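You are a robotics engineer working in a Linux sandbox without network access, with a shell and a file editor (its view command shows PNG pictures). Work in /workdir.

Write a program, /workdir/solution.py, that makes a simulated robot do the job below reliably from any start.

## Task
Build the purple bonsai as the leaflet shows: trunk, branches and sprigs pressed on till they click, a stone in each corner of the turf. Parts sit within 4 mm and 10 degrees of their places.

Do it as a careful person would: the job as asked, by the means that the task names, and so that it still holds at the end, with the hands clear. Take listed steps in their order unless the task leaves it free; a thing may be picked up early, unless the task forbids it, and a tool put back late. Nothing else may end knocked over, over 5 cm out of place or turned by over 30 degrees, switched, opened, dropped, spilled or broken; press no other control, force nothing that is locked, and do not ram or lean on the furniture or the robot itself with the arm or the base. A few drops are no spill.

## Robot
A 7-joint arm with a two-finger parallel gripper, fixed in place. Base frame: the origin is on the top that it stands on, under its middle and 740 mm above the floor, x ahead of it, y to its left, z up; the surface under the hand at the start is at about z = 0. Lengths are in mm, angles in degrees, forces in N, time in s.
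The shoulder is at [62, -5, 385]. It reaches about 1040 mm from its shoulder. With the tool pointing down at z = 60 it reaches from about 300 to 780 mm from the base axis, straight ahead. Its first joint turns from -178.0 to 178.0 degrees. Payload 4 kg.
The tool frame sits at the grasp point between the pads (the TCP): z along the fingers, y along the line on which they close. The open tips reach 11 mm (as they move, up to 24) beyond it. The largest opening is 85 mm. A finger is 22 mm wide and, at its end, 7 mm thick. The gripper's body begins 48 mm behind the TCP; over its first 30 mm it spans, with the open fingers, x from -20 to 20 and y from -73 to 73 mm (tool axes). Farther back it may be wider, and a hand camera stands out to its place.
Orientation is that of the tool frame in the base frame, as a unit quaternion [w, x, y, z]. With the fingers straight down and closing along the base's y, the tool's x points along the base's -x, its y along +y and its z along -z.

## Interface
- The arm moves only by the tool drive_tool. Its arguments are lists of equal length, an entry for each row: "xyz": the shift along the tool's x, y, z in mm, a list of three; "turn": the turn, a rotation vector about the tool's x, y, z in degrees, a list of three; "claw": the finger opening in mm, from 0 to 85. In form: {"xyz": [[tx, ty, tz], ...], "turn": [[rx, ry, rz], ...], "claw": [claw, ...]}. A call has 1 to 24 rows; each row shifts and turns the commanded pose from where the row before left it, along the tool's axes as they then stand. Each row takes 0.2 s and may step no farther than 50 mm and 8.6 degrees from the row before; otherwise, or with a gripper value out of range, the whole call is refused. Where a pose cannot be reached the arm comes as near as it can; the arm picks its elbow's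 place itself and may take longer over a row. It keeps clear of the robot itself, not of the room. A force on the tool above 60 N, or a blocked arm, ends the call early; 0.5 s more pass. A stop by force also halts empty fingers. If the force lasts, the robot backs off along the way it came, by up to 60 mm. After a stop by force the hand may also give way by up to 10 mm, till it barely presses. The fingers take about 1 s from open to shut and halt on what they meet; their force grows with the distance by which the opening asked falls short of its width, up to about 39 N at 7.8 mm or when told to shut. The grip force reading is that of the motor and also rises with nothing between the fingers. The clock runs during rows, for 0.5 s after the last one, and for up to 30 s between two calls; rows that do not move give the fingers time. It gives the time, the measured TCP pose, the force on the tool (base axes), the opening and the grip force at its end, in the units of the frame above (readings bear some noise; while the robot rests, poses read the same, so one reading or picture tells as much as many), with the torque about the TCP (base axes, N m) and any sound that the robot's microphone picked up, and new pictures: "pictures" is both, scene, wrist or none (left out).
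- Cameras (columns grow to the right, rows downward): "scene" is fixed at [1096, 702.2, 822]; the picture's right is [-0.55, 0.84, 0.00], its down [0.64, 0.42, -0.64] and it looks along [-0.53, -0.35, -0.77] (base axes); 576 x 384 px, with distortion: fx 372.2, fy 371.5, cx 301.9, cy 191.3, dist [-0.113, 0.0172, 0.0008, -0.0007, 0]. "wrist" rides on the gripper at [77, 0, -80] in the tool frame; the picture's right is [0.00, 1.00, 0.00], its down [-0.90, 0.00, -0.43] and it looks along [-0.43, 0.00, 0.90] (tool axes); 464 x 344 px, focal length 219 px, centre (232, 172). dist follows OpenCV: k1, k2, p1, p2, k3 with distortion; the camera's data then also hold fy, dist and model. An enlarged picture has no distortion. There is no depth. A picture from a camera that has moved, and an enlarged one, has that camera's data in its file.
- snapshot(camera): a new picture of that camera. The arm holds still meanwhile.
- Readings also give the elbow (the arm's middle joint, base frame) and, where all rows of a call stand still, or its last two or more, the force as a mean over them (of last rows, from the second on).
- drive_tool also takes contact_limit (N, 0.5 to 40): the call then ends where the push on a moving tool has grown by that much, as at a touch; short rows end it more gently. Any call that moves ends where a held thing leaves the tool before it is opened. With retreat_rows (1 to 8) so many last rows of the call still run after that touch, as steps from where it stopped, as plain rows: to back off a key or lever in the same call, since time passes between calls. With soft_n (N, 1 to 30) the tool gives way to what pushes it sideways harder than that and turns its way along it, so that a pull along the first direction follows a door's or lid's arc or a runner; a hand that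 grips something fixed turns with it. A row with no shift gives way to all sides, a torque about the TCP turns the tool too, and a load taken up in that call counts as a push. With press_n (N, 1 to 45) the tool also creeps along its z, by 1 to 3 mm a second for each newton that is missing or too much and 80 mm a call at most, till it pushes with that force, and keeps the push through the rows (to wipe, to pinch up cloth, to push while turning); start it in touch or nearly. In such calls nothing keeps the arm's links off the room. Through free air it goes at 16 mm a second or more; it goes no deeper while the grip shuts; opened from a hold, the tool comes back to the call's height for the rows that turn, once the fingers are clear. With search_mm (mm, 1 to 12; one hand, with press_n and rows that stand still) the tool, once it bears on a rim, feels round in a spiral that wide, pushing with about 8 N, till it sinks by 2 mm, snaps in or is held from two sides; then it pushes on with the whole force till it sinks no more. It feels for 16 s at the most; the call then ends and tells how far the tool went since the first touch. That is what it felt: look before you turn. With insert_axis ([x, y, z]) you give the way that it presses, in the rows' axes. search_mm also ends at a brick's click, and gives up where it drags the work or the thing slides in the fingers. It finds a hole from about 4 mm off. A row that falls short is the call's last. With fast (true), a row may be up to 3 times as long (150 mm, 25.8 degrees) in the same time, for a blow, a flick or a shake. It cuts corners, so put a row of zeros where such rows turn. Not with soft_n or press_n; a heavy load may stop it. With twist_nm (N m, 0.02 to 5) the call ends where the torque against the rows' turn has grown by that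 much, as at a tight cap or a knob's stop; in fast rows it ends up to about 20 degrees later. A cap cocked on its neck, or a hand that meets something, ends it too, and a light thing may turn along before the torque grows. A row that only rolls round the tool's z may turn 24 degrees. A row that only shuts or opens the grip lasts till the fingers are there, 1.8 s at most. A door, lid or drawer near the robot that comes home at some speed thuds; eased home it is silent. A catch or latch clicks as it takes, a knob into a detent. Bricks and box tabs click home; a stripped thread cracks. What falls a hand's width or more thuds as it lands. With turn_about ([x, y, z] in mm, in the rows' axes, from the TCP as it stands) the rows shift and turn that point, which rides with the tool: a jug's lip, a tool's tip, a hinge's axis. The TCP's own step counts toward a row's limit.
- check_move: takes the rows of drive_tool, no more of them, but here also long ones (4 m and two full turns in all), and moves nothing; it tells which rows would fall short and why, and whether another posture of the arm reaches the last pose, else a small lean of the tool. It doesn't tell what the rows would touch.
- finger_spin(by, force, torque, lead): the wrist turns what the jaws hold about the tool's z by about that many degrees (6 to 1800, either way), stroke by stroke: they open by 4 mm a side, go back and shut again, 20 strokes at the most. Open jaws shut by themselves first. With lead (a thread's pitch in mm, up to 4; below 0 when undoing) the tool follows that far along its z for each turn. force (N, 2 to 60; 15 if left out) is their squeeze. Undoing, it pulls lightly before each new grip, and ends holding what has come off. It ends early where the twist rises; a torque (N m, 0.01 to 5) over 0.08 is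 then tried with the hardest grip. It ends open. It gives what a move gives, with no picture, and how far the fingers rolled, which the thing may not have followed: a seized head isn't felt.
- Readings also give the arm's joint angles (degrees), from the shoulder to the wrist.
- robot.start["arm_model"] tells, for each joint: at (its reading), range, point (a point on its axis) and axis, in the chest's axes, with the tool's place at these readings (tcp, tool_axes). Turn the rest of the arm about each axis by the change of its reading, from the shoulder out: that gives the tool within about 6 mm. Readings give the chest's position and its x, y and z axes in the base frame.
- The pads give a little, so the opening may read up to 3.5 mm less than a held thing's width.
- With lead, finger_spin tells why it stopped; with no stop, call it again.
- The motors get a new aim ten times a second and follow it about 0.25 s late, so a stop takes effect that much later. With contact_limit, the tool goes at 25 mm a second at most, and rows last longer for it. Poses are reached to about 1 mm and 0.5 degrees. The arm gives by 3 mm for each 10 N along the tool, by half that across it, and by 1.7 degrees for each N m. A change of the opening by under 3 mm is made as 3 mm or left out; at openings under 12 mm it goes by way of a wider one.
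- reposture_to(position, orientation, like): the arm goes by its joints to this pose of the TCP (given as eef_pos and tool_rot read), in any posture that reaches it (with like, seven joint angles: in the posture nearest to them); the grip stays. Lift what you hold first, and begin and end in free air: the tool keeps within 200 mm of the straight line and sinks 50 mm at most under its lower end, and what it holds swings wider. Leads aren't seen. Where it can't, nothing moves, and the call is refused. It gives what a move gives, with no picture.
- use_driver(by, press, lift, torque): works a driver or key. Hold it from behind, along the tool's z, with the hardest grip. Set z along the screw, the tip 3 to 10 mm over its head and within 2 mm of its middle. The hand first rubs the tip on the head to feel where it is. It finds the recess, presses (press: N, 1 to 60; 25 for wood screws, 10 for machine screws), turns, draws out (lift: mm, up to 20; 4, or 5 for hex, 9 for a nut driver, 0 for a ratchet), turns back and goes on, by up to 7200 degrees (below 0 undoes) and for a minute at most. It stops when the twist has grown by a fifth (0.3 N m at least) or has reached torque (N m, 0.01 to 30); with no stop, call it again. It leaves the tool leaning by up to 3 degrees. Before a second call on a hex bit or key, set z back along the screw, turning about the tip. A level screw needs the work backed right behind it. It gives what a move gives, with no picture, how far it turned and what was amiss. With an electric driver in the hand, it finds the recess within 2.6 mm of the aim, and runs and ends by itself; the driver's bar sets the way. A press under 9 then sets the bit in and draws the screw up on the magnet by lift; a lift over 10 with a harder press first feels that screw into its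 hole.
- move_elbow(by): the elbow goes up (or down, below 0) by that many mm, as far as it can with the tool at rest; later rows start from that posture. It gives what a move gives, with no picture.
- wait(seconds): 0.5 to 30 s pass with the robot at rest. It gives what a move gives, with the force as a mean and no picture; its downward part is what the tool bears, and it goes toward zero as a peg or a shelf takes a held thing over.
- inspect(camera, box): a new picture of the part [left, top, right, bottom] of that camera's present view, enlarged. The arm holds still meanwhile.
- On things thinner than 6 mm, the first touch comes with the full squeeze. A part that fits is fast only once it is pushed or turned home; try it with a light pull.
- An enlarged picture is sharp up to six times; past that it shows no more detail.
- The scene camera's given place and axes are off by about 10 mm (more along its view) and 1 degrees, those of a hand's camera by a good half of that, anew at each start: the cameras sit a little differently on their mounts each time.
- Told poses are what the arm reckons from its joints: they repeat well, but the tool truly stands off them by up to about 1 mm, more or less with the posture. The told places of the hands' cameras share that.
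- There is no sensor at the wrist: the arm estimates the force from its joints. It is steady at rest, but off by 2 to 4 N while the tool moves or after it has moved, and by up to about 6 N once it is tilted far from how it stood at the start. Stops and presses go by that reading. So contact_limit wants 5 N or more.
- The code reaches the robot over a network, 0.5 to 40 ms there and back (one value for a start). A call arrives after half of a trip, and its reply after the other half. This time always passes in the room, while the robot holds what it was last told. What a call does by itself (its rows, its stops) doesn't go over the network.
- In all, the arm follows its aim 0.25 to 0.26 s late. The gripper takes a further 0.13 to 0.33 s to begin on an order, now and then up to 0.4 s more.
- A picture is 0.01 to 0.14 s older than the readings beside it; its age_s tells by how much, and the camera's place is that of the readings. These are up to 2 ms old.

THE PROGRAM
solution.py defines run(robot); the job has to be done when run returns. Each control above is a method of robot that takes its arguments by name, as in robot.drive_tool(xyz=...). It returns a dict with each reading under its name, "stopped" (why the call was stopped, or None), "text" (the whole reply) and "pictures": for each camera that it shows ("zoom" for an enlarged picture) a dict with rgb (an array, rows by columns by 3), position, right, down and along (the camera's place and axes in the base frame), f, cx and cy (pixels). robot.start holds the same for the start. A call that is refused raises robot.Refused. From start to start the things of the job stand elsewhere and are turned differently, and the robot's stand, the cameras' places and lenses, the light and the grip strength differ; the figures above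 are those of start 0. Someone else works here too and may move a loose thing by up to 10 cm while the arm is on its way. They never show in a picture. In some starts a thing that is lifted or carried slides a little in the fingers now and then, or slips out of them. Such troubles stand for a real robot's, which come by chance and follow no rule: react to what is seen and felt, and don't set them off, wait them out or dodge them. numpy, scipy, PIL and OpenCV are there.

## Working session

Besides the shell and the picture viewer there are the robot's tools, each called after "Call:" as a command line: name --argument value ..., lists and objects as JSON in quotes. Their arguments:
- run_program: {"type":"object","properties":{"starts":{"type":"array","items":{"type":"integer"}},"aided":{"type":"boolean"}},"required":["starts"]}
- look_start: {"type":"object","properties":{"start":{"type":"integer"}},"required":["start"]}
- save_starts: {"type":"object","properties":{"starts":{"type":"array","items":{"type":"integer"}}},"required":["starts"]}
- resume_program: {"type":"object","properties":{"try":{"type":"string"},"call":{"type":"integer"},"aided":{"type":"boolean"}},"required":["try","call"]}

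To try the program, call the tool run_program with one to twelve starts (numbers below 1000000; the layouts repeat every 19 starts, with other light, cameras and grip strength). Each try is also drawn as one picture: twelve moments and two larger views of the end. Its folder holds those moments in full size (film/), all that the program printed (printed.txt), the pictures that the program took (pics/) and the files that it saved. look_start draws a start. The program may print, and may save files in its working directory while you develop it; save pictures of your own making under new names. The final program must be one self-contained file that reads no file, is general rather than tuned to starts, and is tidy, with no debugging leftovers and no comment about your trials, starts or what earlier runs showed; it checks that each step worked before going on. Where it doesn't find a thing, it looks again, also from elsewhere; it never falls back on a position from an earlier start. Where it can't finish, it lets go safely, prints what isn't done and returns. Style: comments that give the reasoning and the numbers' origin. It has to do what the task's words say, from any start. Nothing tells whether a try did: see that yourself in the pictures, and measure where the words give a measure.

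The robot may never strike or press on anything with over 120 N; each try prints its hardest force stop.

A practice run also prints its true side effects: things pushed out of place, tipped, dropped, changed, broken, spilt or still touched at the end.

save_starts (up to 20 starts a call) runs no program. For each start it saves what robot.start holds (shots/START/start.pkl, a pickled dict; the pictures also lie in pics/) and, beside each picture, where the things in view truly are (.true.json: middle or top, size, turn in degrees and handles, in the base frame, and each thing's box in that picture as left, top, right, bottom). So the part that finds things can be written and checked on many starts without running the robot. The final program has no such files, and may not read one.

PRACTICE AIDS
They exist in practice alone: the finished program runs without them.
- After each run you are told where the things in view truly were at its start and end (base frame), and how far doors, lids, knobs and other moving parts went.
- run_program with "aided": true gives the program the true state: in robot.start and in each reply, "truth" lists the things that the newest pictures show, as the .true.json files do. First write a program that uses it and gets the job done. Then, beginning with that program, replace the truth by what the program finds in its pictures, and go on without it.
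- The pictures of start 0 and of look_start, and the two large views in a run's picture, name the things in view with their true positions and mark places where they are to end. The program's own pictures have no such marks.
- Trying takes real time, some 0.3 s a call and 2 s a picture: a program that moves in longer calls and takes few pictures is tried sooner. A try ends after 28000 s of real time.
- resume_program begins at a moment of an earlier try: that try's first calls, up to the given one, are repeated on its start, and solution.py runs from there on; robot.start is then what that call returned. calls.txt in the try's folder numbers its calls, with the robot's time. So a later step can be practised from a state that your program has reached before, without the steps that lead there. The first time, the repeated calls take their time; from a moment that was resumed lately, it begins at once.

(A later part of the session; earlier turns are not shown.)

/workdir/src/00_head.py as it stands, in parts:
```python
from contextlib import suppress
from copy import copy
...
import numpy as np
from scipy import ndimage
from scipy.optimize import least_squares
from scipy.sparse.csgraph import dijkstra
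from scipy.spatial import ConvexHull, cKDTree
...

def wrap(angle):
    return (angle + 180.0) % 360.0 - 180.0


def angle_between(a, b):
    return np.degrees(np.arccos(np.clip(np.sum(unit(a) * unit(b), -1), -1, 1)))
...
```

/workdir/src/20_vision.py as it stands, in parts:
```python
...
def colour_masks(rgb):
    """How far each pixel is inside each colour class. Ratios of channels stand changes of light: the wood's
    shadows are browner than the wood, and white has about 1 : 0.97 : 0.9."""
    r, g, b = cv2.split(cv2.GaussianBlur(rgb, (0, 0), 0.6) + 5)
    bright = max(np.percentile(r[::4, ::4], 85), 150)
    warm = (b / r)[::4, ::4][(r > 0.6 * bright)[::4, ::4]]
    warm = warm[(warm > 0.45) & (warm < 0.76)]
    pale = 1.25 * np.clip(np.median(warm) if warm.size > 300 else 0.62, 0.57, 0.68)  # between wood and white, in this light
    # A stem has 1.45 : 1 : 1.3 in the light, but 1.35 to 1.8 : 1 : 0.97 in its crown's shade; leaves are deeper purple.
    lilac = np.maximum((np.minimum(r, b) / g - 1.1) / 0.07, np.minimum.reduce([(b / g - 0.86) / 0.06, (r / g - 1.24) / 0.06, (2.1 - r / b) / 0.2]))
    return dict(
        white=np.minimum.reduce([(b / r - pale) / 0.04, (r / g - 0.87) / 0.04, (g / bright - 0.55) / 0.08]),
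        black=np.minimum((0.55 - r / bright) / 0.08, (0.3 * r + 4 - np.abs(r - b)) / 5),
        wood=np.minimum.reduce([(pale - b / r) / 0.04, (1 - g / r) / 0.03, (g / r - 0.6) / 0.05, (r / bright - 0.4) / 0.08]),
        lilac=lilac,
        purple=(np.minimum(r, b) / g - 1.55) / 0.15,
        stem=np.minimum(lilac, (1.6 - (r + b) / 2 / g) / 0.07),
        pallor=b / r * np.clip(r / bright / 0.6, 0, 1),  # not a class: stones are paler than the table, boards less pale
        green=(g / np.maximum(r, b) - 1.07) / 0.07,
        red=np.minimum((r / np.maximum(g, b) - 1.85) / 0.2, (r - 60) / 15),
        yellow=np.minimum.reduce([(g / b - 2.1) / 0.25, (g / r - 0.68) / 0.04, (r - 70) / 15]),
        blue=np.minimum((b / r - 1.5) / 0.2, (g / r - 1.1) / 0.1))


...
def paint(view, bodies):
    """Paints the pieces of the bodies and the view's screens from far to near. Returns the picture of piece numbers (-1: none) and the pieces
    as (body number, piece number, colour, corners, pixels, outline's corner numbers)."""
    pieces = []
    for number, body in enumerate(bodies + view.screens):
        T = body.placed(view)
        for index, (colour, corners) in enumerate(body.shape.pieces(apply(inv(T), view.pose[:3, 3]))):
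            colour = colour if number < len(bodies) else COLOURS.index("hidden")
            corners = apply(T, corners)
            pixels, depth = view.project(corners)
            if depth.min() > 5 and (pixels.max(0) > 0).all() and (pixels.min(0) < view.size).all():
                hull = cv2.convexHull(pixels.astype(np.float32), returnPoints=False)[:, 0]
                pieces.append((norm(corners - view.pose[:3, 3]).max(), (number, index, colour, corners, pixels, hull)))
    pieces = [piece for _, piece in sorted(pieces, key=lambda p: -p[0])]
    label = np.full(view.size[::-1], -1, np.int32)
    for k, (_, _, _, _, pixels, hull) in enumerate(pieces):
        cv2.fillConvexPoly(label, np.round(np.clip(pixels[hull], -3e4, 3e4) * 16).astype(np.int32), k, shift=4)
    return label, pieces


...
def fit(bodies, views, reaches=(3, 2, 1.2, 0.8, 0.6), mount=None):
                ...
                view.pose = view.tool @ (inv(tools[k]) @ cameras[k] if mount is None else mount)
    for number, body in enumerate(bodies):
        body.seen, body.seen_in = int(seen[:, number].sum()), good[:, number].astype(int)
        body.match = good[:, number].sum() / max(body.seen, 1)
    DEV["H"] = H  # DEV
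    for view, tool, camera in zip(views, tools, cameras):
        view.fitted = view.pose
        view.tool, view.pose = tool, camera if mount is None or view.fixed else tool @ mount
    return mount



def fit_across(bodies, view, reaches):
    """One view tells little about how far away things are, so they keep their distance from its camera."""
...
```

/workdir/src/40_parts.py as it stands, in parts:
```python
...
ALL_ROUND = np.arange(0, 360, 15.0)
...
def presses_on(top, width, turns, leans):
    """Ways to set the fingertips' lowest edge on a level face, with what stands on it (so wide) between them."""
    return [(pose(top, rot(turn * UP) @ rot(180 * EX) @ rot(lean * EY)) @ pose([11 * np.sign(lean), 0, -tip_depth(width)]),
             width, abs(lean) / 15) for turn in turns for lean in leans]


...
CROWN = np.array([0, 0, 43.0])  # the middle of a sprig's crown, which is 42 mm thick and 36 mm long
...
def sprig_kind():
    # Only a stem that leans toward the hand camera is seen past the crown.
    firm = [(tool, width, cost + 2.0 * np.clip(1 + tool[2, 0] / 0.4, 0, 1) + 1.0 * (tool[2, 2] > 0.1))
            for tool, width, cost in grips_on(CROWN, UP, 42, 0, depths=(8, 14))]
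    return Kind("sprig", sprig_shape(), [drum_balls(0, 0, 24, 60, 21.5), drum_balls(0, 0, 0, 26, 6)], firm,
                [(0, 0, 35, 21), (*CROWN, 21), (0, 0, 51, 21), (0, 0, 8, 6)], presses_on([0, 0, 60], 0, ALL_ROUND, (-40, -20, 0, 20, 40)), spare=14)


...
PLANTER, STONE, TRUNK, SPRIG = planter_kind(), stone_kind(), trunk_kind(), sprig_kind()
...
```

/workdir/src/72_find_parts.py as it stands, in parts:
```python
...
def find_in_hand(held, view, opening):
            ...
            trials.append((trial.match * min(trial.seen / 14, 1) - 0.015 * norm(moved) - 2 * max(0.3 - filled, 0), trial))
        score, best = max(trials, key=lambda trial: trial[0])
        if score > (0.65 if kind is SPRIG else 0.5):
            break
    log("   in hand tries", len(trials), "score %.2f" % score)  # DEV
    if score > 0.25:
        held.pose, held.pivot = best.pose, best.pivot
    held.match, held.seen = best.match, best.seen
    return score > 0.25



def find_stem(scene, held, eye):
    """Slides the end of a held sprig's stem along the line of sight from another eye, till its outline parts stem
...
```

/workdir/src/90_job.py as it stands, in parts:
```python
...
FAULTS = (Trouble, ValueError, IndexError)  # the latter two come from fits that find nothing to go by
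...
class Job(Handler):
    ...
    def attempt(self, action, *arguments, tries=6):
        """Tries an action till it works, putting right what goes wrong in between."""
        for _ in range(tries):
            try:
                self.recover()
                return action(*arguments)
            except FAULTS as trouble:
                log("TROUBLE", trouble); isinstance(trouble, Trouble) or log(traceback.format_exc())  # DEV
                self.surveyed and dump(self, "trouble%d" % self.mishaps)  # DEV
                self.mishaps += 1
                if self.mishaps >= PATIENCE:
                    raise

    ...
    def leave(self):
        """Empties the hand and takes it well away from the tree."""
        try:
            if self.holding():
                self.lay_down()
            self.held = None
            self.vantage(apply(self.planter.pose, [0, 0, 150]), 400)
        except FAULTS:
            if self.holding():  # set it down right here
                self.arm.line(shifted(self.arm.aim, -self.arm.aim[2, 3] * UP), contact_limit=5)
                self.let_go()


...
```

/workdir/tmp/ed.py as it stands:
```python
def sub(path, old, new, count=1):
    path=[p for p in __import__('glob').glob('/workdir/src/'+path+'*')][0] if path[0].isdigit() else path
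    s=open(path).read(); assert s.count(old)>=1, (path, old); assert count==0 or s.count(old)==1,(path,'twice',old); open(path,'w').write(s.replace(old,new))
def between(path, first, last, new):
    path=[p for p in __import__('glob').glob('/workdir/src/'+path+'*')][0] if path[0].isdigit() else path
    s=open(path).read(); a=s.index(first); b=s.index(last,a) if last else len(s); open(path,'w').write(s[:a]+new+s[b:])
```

```bash
cd /workdir && cat src/85_hold.py
```

```text
# ---------------------------------------------------------------- taking, holding and laying down

EASE = 5  # how much wider than a part the fingers open to leave it


class Step:
    """One part's place on the planter or on its mate, and how far the peg or pin there goes into it."""

    def __init__(self, name, kind, place, depth=0.0, mate=None):
        self.name, self.kind, self.place, self.depth, self.mate = name, kind, place, depth, mate
        self.measured = None  # where the part is seen to sit: the pegs leave it about 3 degrees of play
        self.fast = kind is STONE  # whether it needs no more pressing
        # The ways to leave it there: a sprig is round, and the rim may keep the fingers from setting a stone quite down.
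        # A stone is a little lopsided, and turns back by about 2 degrees as it settles.
        self.ways = level_poses([0, 0, 0], 5 if kind is SPRIG else 360)
        if kind is STONE:
            self.ways = pose(np.outer(np.arange(9), UP), rot(2 * UP))

    @property
    def seat(self):
        """The part's pose in the planter's frame."""
        if self.measured is not None:
            return self.measured
        return self.place if self.mate is None else self.mate.seat @ self.place


def leaflet_steps():
    """In the leaflet's order. Within one of its pictures the lower pins come first, while the hand has room there."""
    trunk = Step("trunk", TRUNK, TRUNK_SEAT, 17.4)
    branches = {colour: Step(BRANCHES[colour].name, BRANCHES[colour], pose(top, rot(azimuth * UP)), PEG_LENGTH, trunk)
                for colour, (top, azimuth) in STUBS.items()}
    steps = [*(Step(f"stone {k + 1}", STONE, place) for k, place in enumerate(STONE_PLACES)), trunk, *branches.values()]
    for mates in ((trunk, branches["blue"]), [branches["red"]], [branches["yellow"]]):
        sprigs = [Step(f"sprig {k + 1} on the {mate.name}", SPRIG, pose(pin), PIN_LENGTH, mate)
                  for mate in mates for k, pin in enumerate(mate.kind.pins)]
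        steps += sorted(sprigs, key=lambda step: step.seat[2, 3])
    return steps


class Handler(Bench):
    def rate(self, poses, grips, obstacles, spare, **options):
        """Costs and postures (poses x grips) of the hand at a part that stands at one of these poses."""
        tools = np.reshape(poses, (-1, 1, 4, 4)) @ grips["tool"]
        widths = np.broadcast_to(grips["width"], tools.shape[:2])
        cost, q = rate_grips(self.kin, obstacles, tools.reshape(-1, 4, 4), widths.ravel(), spare, self.arm.joints, **options)
        return cost.reshape(tools.shape[:2]), q.reshape(*tools.shape[:2], 7)

    def blindness(self, tools, q, seat, obstacles):
        """What it costs that the cameras cannot watch a sprig go on: the tree may hide the pin from the hand camera,
        the robot may hide it from the scene camera, or both may look the same way."""
        pin, scene = apply(seat, 6 * UP), self.arm.scene.pose[:3, 3]
        sights = unit(apply(shifted(tools, 20 * UP), self.arm.mount[:3, 3]) - pin)
        hidden = short_of(obstacles.ball_gap(pin + sights[:, None] * np.arange(20, 110, 8)[:, None], 0), 6)
        beam = Obstacles(obstacles.blocks[:1], chain_balls([(*pin, 0), (*scene, 0)], 10))
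        blocked = short_of(np.minimum(beam.hand_gap(tools, 42), beam.arm_gap(self.kin, q)), 12)
        return 3 * np.minimum(hidden, 1) + 2 * np.minimum(blocked + short_of(angle_between(sights, scene - pin), 70), 1)

    def seat_costs(self, step, without):
        """For each firm grip, the cost of putting the part in its place with it."""
        grips, stone, obstacles = step.kind.grips, step.kind is STONE, self.obstacles(without)
        seat = self.planter.pose @ step.seat @ (step.ways[-1] if stone else np.eye(4))
        options = dict(least=-1.5, upward=True) if step.kind is SPRIG else {}  # at need, the hand may graze leaves
        (cost,), (q,) = self.rate(seat, grips, obstacles, EASE, **options)
        if step.kind is SPRIG:  # grips that differ only by a turn about the stem serve alike
            cost += 0.5 * self.blindness(seat @ grips["tool"], q, seat, obstacles)
            family = np.unique(grips["tool"][:, 2].round(2) + 0.0, axis=0, return_inverse=True)[1].ravel()
            cost = np.array([cost[family == k].min() for k in range(family.max() + 1)])[family]
        return cost + grips["cost"]

    def way_out(self, part):
        """The direction in which to lift a part: straight up, unless something overhangs it."""
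        ways, obstacles = np.vstack([UP, *(heading(np.arange(0, 360, 45.0), e) for e in (60, 35))]), self.obstacles(part)
        room = np.min([obstacles.load_gap(shifted(part.pose, far * ways), part.kind.balls) for far in (12, 25, LIFT)], 0)
        return UP if part.on_peg else ways[np.argmin(short_of(room, 4) - ways[:, 2])]

    def pick_costs(self, part, grips):
        """Grips like those that have failed on the part cost more."""
        cost, q = self.rate(part.pose, grips, self.obstacles(part), part.kind.spare, least=0 if part.kind is STONE else 1.2, way=self.way_out(part))
        cost[0] += part.on_peg * np.maximum(off_axis(grips["tool"]) - 10, 0) / 4  # pinched far from its socket, it tends to jam
        for tool in part.tried:
            cost[0] += 4 * (norm(grips["tool"][:, :3, 3] - tool[:3, 3]) < 12) * (angle_between(grips["tool"][:, :3, 1], tool[:3, 1]) < 20)
        return cost[0], q[0]

    def spread_out(self, kind, rests, obstacles, count, propped=False):
        """These ways for a part to lie, turned every way on the places of the bare table that have the most room
        round them and are in easy reach, and what each costs for being near the table's edge. A branch may also be
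        propped up all round the boards."""
        places = apply(self.table, block(np.arange(-540, 541, 20), np.arange(100, 500, 20), [0]))
        room = cKDTree(obstacles.balls[obstacles.balls[:, 2] < 250, :2]).query(places[:, :2])[0]
        merit = np.minimum(room, 130) - 0.3 * np.maximum(np.abs(norm(places[:, :2] - self.kin.shoulder[:2]) - 560) - 120, 0)
        merit -= 60 * short_of(self.to_edge(places), 180)
        merit[obstacles.block_gap((places + 12 * UP)[:, None]) < 10] = -np.inf
        spots = np.array(distinct(pose(places[np.argsort(-merit)]), count, 55, 0))
        rests = (level_poses(spots[:, :3, 3], 30)[:, None] @ rests).reshape(-1, 4, 4)
        if kind in BRANCHES.values() and propped:
            for board in self.boards:
                edge = loop_balls(rounded(*(board.kind.core[-1, :2] - 18), 1, 0), 0, 45)[:, :3]
                rests = np.vstack([rests, board.pose @ level_poses(edge, 30) @ kind.propped])
            rests = rests[self.to_edge(rests[:, :3, 3]) > 70]
        rests = rests[obstacles.load_gap(shifted(rests, 9 * UP), kind.balls) > 6]
        return rests, 5 * short_of(self.to_edge(apply(rests, kind.middle)), 180)

    def locate(self, part):
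        """Looks at a part from two sides, or more if its outline is not clear, and farther round if it is not there."""
        DEV["tag"] = "locate"  # DEV
        kind, views, new = part.kind, [], None
        for elevations in ((88, 70, 55, 42), (88, 70, 55, 42), (55, 42, 30), (70, 55, 42)):
            self.vantage(part.middle, 230, views, elevations, steep=kind is STONE and not views)
            views.append(self.arm.look(part.middle, kind.reach + 55))
            if len(views) > 1:
                found = [p for p in self.take_stock(views, part.middle, kind.reach + 40, {SPRIG, STONE, kind}) if p.kind is kind]
                new = min(found, key=lambda p: norm(p.middle - part.middle), default=None) or self.confirm(part, views)
                if new is not None:
                    fit([new], new.views, (5, 3, 2, 1.2, 0.8, 0.6))
                    log("located match %.2f" % new.match, new.seen); note_truth(new)  # DEV
                    if new.match > 0.45 and new.seen > 15:
                        break
                elif len(views) > 2:
                    break
        self.loose = [other for other in self.loose if other is not part or other is new]
        if new is None:
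            self.search(part.middle, kind.reach + 115)
            raise Trouble(f"the {kind.name} is not where it was")
        new.tried = part.tried if norm(new.middle - part.middle) < 6 else []
        new.failures = part.failures
        return new

    def confirm(self, part, views):
        """The finders expect things to lie on something level. One that sits askew on the tree is only fitted anew."""
        part.views = self.screened(views, pot=False)
        fit([part], part.views, (6, 4, 3, 2, 1.2, 0.8))
        if part.match > 0.4 and part.seen > 15 or part.kind is SPRIG and presence(part, part.views) > 0.5:
            self.loose += [] if part in self.loose else [part]
            return part

    def search(self, middle, radius):
        DEV["tag"] = "search"  # DEV
        self.take_stock(self.look_round(middle, 350, radius + 15, 3), middle, radius, ALL_KINDS)

    def plan_detour(self, part, seat_cost):
        """The ways to take a part and lay it down so that it can be taken better: grips, costs, postures,
        and the rests with their onward costs."""
        kind, obstacles = part.kind, self.obstacles(part)
        # A sprig is round, so once it is held it counts as pinched along its y.
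        finals = some_best(np.where((kind is not SPRIG) | (np.abs(kind.grips["tool"][:, 1, 1]) > 0.99), seat_cost, np.inf), 80)
        grips = {key: np.concatenate([kind.grips[key], column]) for key, column in loose_grips(self.kin, obstacles, part).items()}
        cost, q = self.pick_costs(part, grips)
        cost += grips["cost"]
        picks = some_best(cost, 60)
        if not len(picks) or not len(finals):
            raise Trouble(f"the {kind.name} is out of reach")
        grips, cost, q = subset(grips, picks), cost[picks], q[picks]
        held = dict(grips, tool=pose(axes=axis_turns(UP, (kind is SPRIG) * (90 - azimuth_of(grips["tool"][:, :3, 1])))) @ grips["tool"])
        for spots in (6, 35):
            rests, risk = self.spread_out(kind, kind.rests, obstacles, spots, part.failures < 4)
            total = self.rate(rests, held, obstacles, EASE)[0] + cost
            useful = some_best(total.min(1) + risk, 300)
            rests, total = rests[useful], total[useful]
            lying = pose(rests[:, :3, 3], frame_zy(rests[:, :3, 2], np.cross(UP, rests[:, :3, 2]))) if kind is SPRIG else rests
            onward = (self.rate(lying, subset(kind.grips, finals), obstacles, kind.spare)[0] + seat_cost[finals]).min(1)
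            # A poor rest may still lead to a better one, the more likely the nearer it is.
            onward = np.minimum(onward, 20 + norm(rests[:, :3, 3] - self.kin.shoulder) / 100) + risk[useful]
            total = (total + onward[:, None]).min(0, initial=np.inf)
            if total.min() < 16:
                break
        DEV["held"] = held  # DEV
        return grips, total, q, rests, onward

    def choose(self, step):
        """The loose part that is easiest to bring to this step's place, and what each grip costs there."""
        kind = step.kind
        parts = [part for part in self.loose if part.kind is kind]
        if not parts:
            self.stock_in_doubt = True
            raise Trouble(f"no {kind.name} is to be found")
        parts = [part for part in parts if self.in_planter(part.middle) and part.failures < 3][:1] or parts  # those are in the way
        seat_cost = self.seat_costs(step, parts[0] if len(parts) == 1 else None)
        costs = [self.pick_costs(part, kind.grips)[0] for part in parts]
        ranks = [min((cost + seat_cost).min(), cost.min() + 20, 35) + 4 * part.failures ** 2 for cost, part in zip(costs, parts)]
        log("ranks", np.array(ranks))  # DEV
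        return parts[np.argmin(ranks)], seat_cost

    def fetch(self, step):
        """Takes a part for this step, if need be by way of laying it down otherwise. Returns when it is held ready."""
        kind = step.kind
        for _ in range(4):
            part, seat_cost = self.choose(step)
            part = self.locate(part)
            part.failures += 1  # this counts against it for as long as it is not in its place
            cost, q = self.pick_costs(part, kind.grips)
            log("pick", np.isfinite(cost).sum(), "seat", np.isfinite(seat_cost).sum(), "both", np.isfinite(cost + seat_cost).sum(), "best %.1f" % (cost + seat_cost).min())  # DEV
            direct = cost + seat_cost
            if direct.min() > 9:
                grips, detour, detour_q, rests, onward = self.plan_detour(part, seat_cost)
                log("detour %.1f" % detour.min(initial=99), len(detour), len(rests))  # DEV
                if detour.min(initial=np.inf) + 3 < direct.min():
                    self.pick(part, grips, detour, detour_q, rough=kind is SPRIG)  # its crown may hide its stem
                    self.lay_down(rests, onward)
                    continue
            return self.pick(part, kind.grips, direct, q)
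        raise Trouble(f"the {kind.name} does not come to lie in a useful way")

    def grasp(self, part, grips, cost, q):
        """Shuts the fingers on a loose part with the cheapest grip that the arm can get to."""
        arm, kind = self.arm, part.kind
        arm.grip(grips["width"][np.argmin(cost)] + kind.spare)
        k = self.travel(q, way_back(part.pose @ grips["tool"]), cost, self.obstacles())
        if k is None:
            raise Trouble(f"the {kind.name} is out of reach")
        grip, width = grips["tool"][k], grips["width"][k]
        arm.grip(width + kind.spare)
        part.tried = part.tried + [grip]
        log("grip", k, "cost %.1f" % cost[k], "width", width, "z in part", grip[:3, 2], "at", grip[:3, 3], "z", (part.pose @ grip)[:3, 2])  # DEV
        DEV["tag"] = "before"  # DEV
        view = self.screened([arm.look(part.middle, kind.reach + 12)], pot=part.middle[2] < TURF)
        before = part.pose  # DEV
        if presence(part, view) < 0.3:
            raise Trouble(f"the {kind.name} has been moved")
        fit([part], part.views + view, (5, 3, 2, 1.2, 0.8, 0.6))
        log("sharpened %.1f %.1f" % gap(before, part.pose), "match %.2f" % part.match, part.seen); note_truth(part)  # DEV
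        at = part.pose @ grip
        at = shifted(at, max(2.0 - apply(at, hand_corners(width))[:, 2].min(), 0) * UP)
        arm.glide(at @ pose([0, 0, -38]), 15)
        if not arm.line(at, 5, contact_limit=7) or gap(arm.tool, at)[0] < 2.5:
            arm.grip(0)
            arm.rest()
            # The pads read up to 3.5 mm under a part's width, limbs are knotty, a crown gives and a stone may turn.
            if max(width - (14 if kind in (SPRIG, STONE) else 7), 3) < arm.opening < width + 7:
                self.loose.remove(part)
                self.held = Part(kind, inv(arm.tool) @ part.pose, hold_play(kind))
                self.held.held, self.held.width, self.held.failures = True, width, part.failures
                return
        arm.grip(width + kind.spare)
        arm.line(way_back(arm.aim), 12)
        raise Trouble(f"the fingers did not get round the {kind.name}")

    def width_held(self):
        """In steps of 3 mm, so that the few shapes of the hand can be kept. A crown springs back from the squeeze by
        nearly a third, to 42 mm or more."""
        opening = self.arm.opening
        if self.held.kind is SPRIG and opening > 20:
            opening = max(opening, min(1.25 * opening, 48), self.held.width, 42)
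        return 3 * np.ceil(opening / 3)

    def draw_off(self, part):
        """Rocked about its socket as it rises, a branch does not jam on its square peg. If it does, the board's 6 N
        hang on the hand; else the force reading ends within 2 N of half its former offset."""
        arm = self.arm
        at, offset = arm.aim, arm.force[2]
        for heights in np.arange(0, 16, 0.4).reshape(2, -1):
            arm.drive([nudged(at, np.r_[h * UP, 2.5 * heading(110 * h)], apply(part.pose, [0, 0, 6])) for h in heights])
        arm.line(shifted(at, 20 * UP), 3)
        log("drawn off %.1f" % (arm.force[2] - offset / 2))  # DEV
        if arm.force[2] - offset / 2 < -4:
            raise Trouble(f"the {part.kind.name} takes the board along")

    def pick(self, part, grips, cost, q, rough=False):
        arm = self.arm
        self.grasp(part, grips, cost, q)
        at = arm.aim
        try:
            if part.on_peg and part.kind is not SPRIG:
                self.draw_off(part)
            if arm.line(shifted(at, LIFT * self.way_out(part)), 5, contact_limit=25) and self.holding():
                raise Trouble(f"the {part.kind.name} does not come free")
            self.measure_held(rough)
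        except Trouble:
            if self.holding():  # what is badly held is not carried about
                arm.line(at, 3, contact_limit=8)
                self.let_go()
                self.loose.append(part)
            raise

    def holding(self):
        """Fingers that are told to shut end at 0 if nothing is between them."""
        self.arm.rest()
        return self.held is not None and self.arm.opening > 2.5

    def measure_held(self, rough=False):
        """Finds out how the part sits in the fingers now. If a rough idea will do, it need not be seen."""
        arm, held = self.arm, self.held
        if not self.holding():
            raise Trouble(f"the {held.kind.name} has slipped out of the fingers")
        DEV["tag"] = "held"  # DEV
        view = arm.look(apply(arm.tool, held.middle), held.kind.reach + 12)
        before = held.pose  # DEV
        found = find_in_hand(held, view, arm.opening)
        held.width = self.width_held()
        log("in hand", (held.pose - before)[:3, 3], rotvec(held.pose[:3, :3] @ before[:3, :3].T), "match %.2f" % held.match, held.seen); note_truth(held, arm.tool)  # DEV
        if not found and not rough:
            raise Trouble(f"the {held.kind.name} is not to be made out in the fingers")

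    def bring(self, goals, extra=0.0, on_pin=False):
        """Carries the held part over the best of these goals, and returns its number."""
        held, obstacles = self.held, self.obstacles()
        tools = goals.reshape(-1, 4, 4) @ inv(held.pose)
        cost, q = rate_grips(self.kin, obstacles, tools, np.full(len(tools), held.width), EASE, self.arm.joints, -2, upward=on_pin)
        cost += extra + (self.blindness(tools, q, goals[0], obstacles) if on_pin else 0)
        len(cost) and log("bring", np.sort(cost)[:4], np.argmin(cost), on_pin and self.blindness(tools, q, goals[0], obstacles)[np.argmin(cost)])  # DEV
        k = self.travel(q, shifted(tools, LIFT * UP), cost, obstacles)
        if k is None:
            raise NoWay(f"no way to carry the {held.kind.name} there")
        return k

    def let_go(self, upward=False):
        """Opens, backs off and shuts again, to feel whether the part has stayed behind."""
        arm, held = self.arm, self.held
        arm.grip(max(arm.opening, held.width - 3 * (held.kind is not SPRIG)) + EASE)
        arm.line(way_back(arm.aim, upward), 10)
        arm.grip(0)
        if self.holding():
            held.width += 6
            raise Trouble(f"the {held.kind.name} has stayed in the fingers")
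        self.held = None
        arm.grip(30)

    def bring_to_rest(self, rests, onward):
        """Carries the held part over one of these poses, or else over another in which it lies still. Failing that,
        it is to be set down as it hangs in the fingers. Returns the pose."""
        kind = self.held.kind
        hanging = pose(axes=self.arm.tool[:3, :3] @ self.held.pose[:3, :3])
        balls = placed_balls(hanging, kind.balls)
        hanging = shifted(hanging, -np.r_[apply(hanging, kind.middle)[:2], np.min(balls[:, 2] - balls[:, 3])])
        for spots in (6, 35):
            (steady, risk), (askew, more) = (self.spread_out(kind, some, self.obstacles(), spots) for some in (kind.rests, hanging[None]))
            goals = np.array([*rests, *steady, *askew])
            with suppress(NoWay):
                return goals[self.bring(goals, np.r_[onward, 40 + risk, 46 + more])]
        raise Trouble(f"no room to lay the {kind.name} down")

    def lay_down(self, rests=(), onward=()):
        arm, held = self.arm, self.held
        rest = self.bring_to_rest(rests, onward)
        at = rest @ inv(held.pose)
        for _ in range(3):  # the force reading jumps as the arm sets off, and may stop it in mid air
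            if not arm.line(shifted(at, -2 * UP), 3, contact_limit=6) or (arm.tool - at)[2, 3] < 3 or not self.holding():
                break
        if not self.holding():
            raise Trouble(f"the {held.kind.name} has slipped out of the fingers")
        log("laid down at", (arm.tool - at)[:3, 3], rest[:3, 3], rest[:3, 2], "tilt %.0f" % angle_between(rest[:3, 2], UP))  # DEV
        part = Part(held.kind, arm.tool @ held.pose)
        part.failures = held.failures
        self.let_go()
        self.loose.append(part)

    def recover(self):
        """After a mishap: lays down what is still held, or looks for what has dropped."""
        if self.holding():
            self.arm.line(shifted(self.arm.tool, 25 * UP), 4, contact_limit=15)  # it may still be on a peg
            self.lay_down()
        elif self.held is not None:
            fallen, self.held = apply(self.arm.tool, self.held.middle), None
            self.arm.grip(30)
            self.search(fallen * [1, 1, 0] + 25 * UP, 200)


def off_axis(tools):
    """How far from the socket's axis grips (in the part's frame) pinch it."""
    return norm(apply(tools, [0, 0, 15])[..., :2])


def subset(grips, rows):
    return {key: column[rows] for key, column in grips.items()}


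def some_best(cost, count):
    """Indices of finite costs: the best, and an even spread of the rest for variety."""
    order = np.argsort(cost)[:np.isfinite(cost).sum()]
    rest = order[count // 2:]
    return np.r_[order[:count // 2], rest[::max(2 * len(rest) // count, 1)]].astype(int)
```

```bash
cd /workdir && cat > tmp/e1.py <<'EOF'
from ed import *
sub('00','from contextlib import suppress','''"""Builds the purple bonsai in the leaflet's order: four stones, the trunk, three branches and ten sprigs.

Seeing: every thing has a simple solid model, whose outline is fitted to enlarged pictures from several sides. The
planter serves to calibrate both cameras first.
Moving: grips are chosen so that the hand has room both where a part lies and at its place; routes are planned round
all that has been found. A part that lies badly is laid down another way first.
Joining: a part is measured in the fingers and against its peg, felt onto it, and pressed till it clicks.
Checking: each step is checked by sight, by the fingers' opening or by the click. What has slipped, dropped or been
moved is looked for again, and the step is repeated.
"""
from contextlib import suppress''')
sub('00','from scipy import ndimage\nfrom scipy.optimize import least_squares\n','')
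sub('00','def wrap(angle):\n    return (angle + 180.0) % 360.0 - 180.0\n\n\n','')
sub('20','''    lilac = np.maximum((np.minimum(r, b) / g - 1.1) / 0.07, np.minimum.reduce([(b / g - 0.86) / 0.06, (r / g - 1.24) / 0.06, (2.1 - r / b) / 0.2]))
''','''    shaded = np.minimum.reduce([(b / g - 0.86) / 0.06, (r / g - 1.24) / 0.06, (2.1 - r / b) / 0.2])
    lilac = np.maximum((np.minimum(r, b) / g - 1.1) / 0.07, shaded)
''')
sub('20','''    """Paints the pieces of the bodies and the view's screens from far to near. Returns the picture of piece numbers (-1: none) and the pieces
    as (body number, piece number, colour, corners, pixels, outline's corner numbers)."""''','''    """Paints the pieces of the bodies and the view's screens from far to near. Returns the picture of piece numbers
    (-1: none) and the pieces as (body number, piece number, colour, corners, pixels, outline's corner numbers)."""''')
sub('20','    return mount\n\n\n\n','    return mount\n\n\n')
sub('72','    return score > 0.25\n\n\n\n','    return score > 0.25\n\n\n')
sub('40','''[(0, 0, 35, 21), (*CROWN, 21), (0, 0, 51, 21), (0, 0, 8, 6)], presses_on([0, 0, 60], 0, ALL_ROUND, (-40, -20, 0, 20, 40)), spare=14)''','''[(0, 0, 35, 21), (*CROWN, 21), (0, 0, 51, 21), (0, 0, 8, 6)],
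                presses_on([0, 0, 60], 0, ALL_ROUND, (-40, -20, 0, 20, 40)), spare=14)''')
sub('90','''            if step.kind is SPRIG:
                log("review",''','''            if step.kind is SPRIG:  # DEV
                log("review",''')
sub('90','''            except FAULTS as trouble:
                log("TROUBLE", trouble); isinstance(trouble, Trouble) or''','''            except FAULTS:
                trouble = sys.exc_info()[1]; log("TROUBLE", trouble); isinstance(trouble, Trouble) or''')
EOF
cd tmp && python e1.py && cd .. && awk 'length>130 && !/# DEV$/ {print FILENAME":"FNR": "$0}' src/*.py | wc -l; awk 'length>138 && !/# DEV$/ {print FILENAME":"FNR": "$0}' src/*.py
```

```text
44
src/40_parts.py:187:     return Shape([("lilac", drum(0, 0, 0, 22, 5.9) * [1, squeeze, 1]), ("hidden", drum(0, 0, 21, 28, 6.5, count=12)), ("leaves", np.vstack(crown))])
src/50_plan.py:135:     fingers = heading(azimuth_of(way) + random.uniform(-1, 1, many) * (180 - 135 * far), -np.degrees(np.arcsin(random.uniform(0.15, 1, many))))
src/50_plan.py:140:     tools = pose(apply(part.pose, holds[:, :3]), axes) @ pose(np.column_stack([random.uniform(-5, 5, many), 0 * depth, depth - tip_depth(widths)]))
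src/70_find.py:64:                   ("white", np.vstack([block(np.linspace(-100, 100, 9), (-65.5, 65.5), [RIM]), block((-110.5, 110.5), (-40, 0, 40), [RIM])]), 1.0),
src/72_find_parts.py:28:     poses = climb(poses[poses[:, 1, 0] >= 0], lambda T: rate(T, (8, 18, 35), 0), np.array([10, 10, 0, 0, 0, 4]), seeds=40, rounds=4, tries=30)[0]
src/72_find_parts.py:238:     poses = climb(pose(pinch + six[:, :3] - turns @ pivot, turns), rate, np.array([2, 1, 2, 4, 4, 4]), pivot, seeds=60, rounds=5, tries=30)[0]
src/72_find_parts.py:255:         starts = [nudged(held.pose, six, pinch) for six in scatter * random.normal(size=(count, 6)) * play * [1.5, 0.4, 1.5, 1.7, 1.7, 1.7]]
src/80_bench.py:7: STAND_SCREEN = screen_of([block((-97, 123), (-135, 220), (50, 104)), drum(60, 0, 100, 440, 55, count=8), drum(-55, 175, 100, 600, 35, count=8)])
src/80_bench.py:60:                     return self.to_edge(places) > np.minimum(120, (self.to_edge(ends) - 25 + 0.15 * norm((places[:, None] - ends)[..., :2])).min(1))
src/80_bench.py:62:                 route = miss < 2 and find_route(self.kin, obstacles, self.arm.joints, q, round(self.arm.opening), load, allowed if wary else None)
src/80_bench.py:83:         cost += np.repeat(6 * hidden + 3 * steep * norm(sides[:, :2]), axes.shape[1]) + np.where(obstacles.hand_gap(tools, round(self.arm.opening)) > 25, 0, np.inf)
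src/80_bench.py:146:         screens = [STAND_SCREEN, screen_of([sheet((-215, 215), (0, 312))], self.leaflet)] + bool(pot) * [screen_of([POT], self.planter.pose)]
src/80_bench.py:157:             solids += [("hidden" if step.kind is STONE else COLOURS[colour], apply(step.seat, corners)) for colour, corners in shape.solids]
src/80_bench.py:236:         boards = [find_board(kind, self.screened(some), apply(self.table, block(side * np.arange(100, 550, 20), np.arange(100, 450, 20), [0])))
src/80_bench.py:250:         self.loose += [part for part in find_sprigs(views, places) if not any(norm(part.middle - other.middle) < 25 for other in self.tree())]
src/85_hold.py:78:         cost, q = self.rate(part.pose, grips, self.obstacles(part), part.kind.spare, least=0 if part.kind is STONE else 1.2, way=self.way_out(part))
src/90_job.py:203:                 part = Part(kind, self.planter.pose @ step.seat, (3, 3, 0.3, 0.5, 0.5, 8) if kind is STONE else (0.6, 0.6, 0.6, 0.7, 0.7, 2))
```

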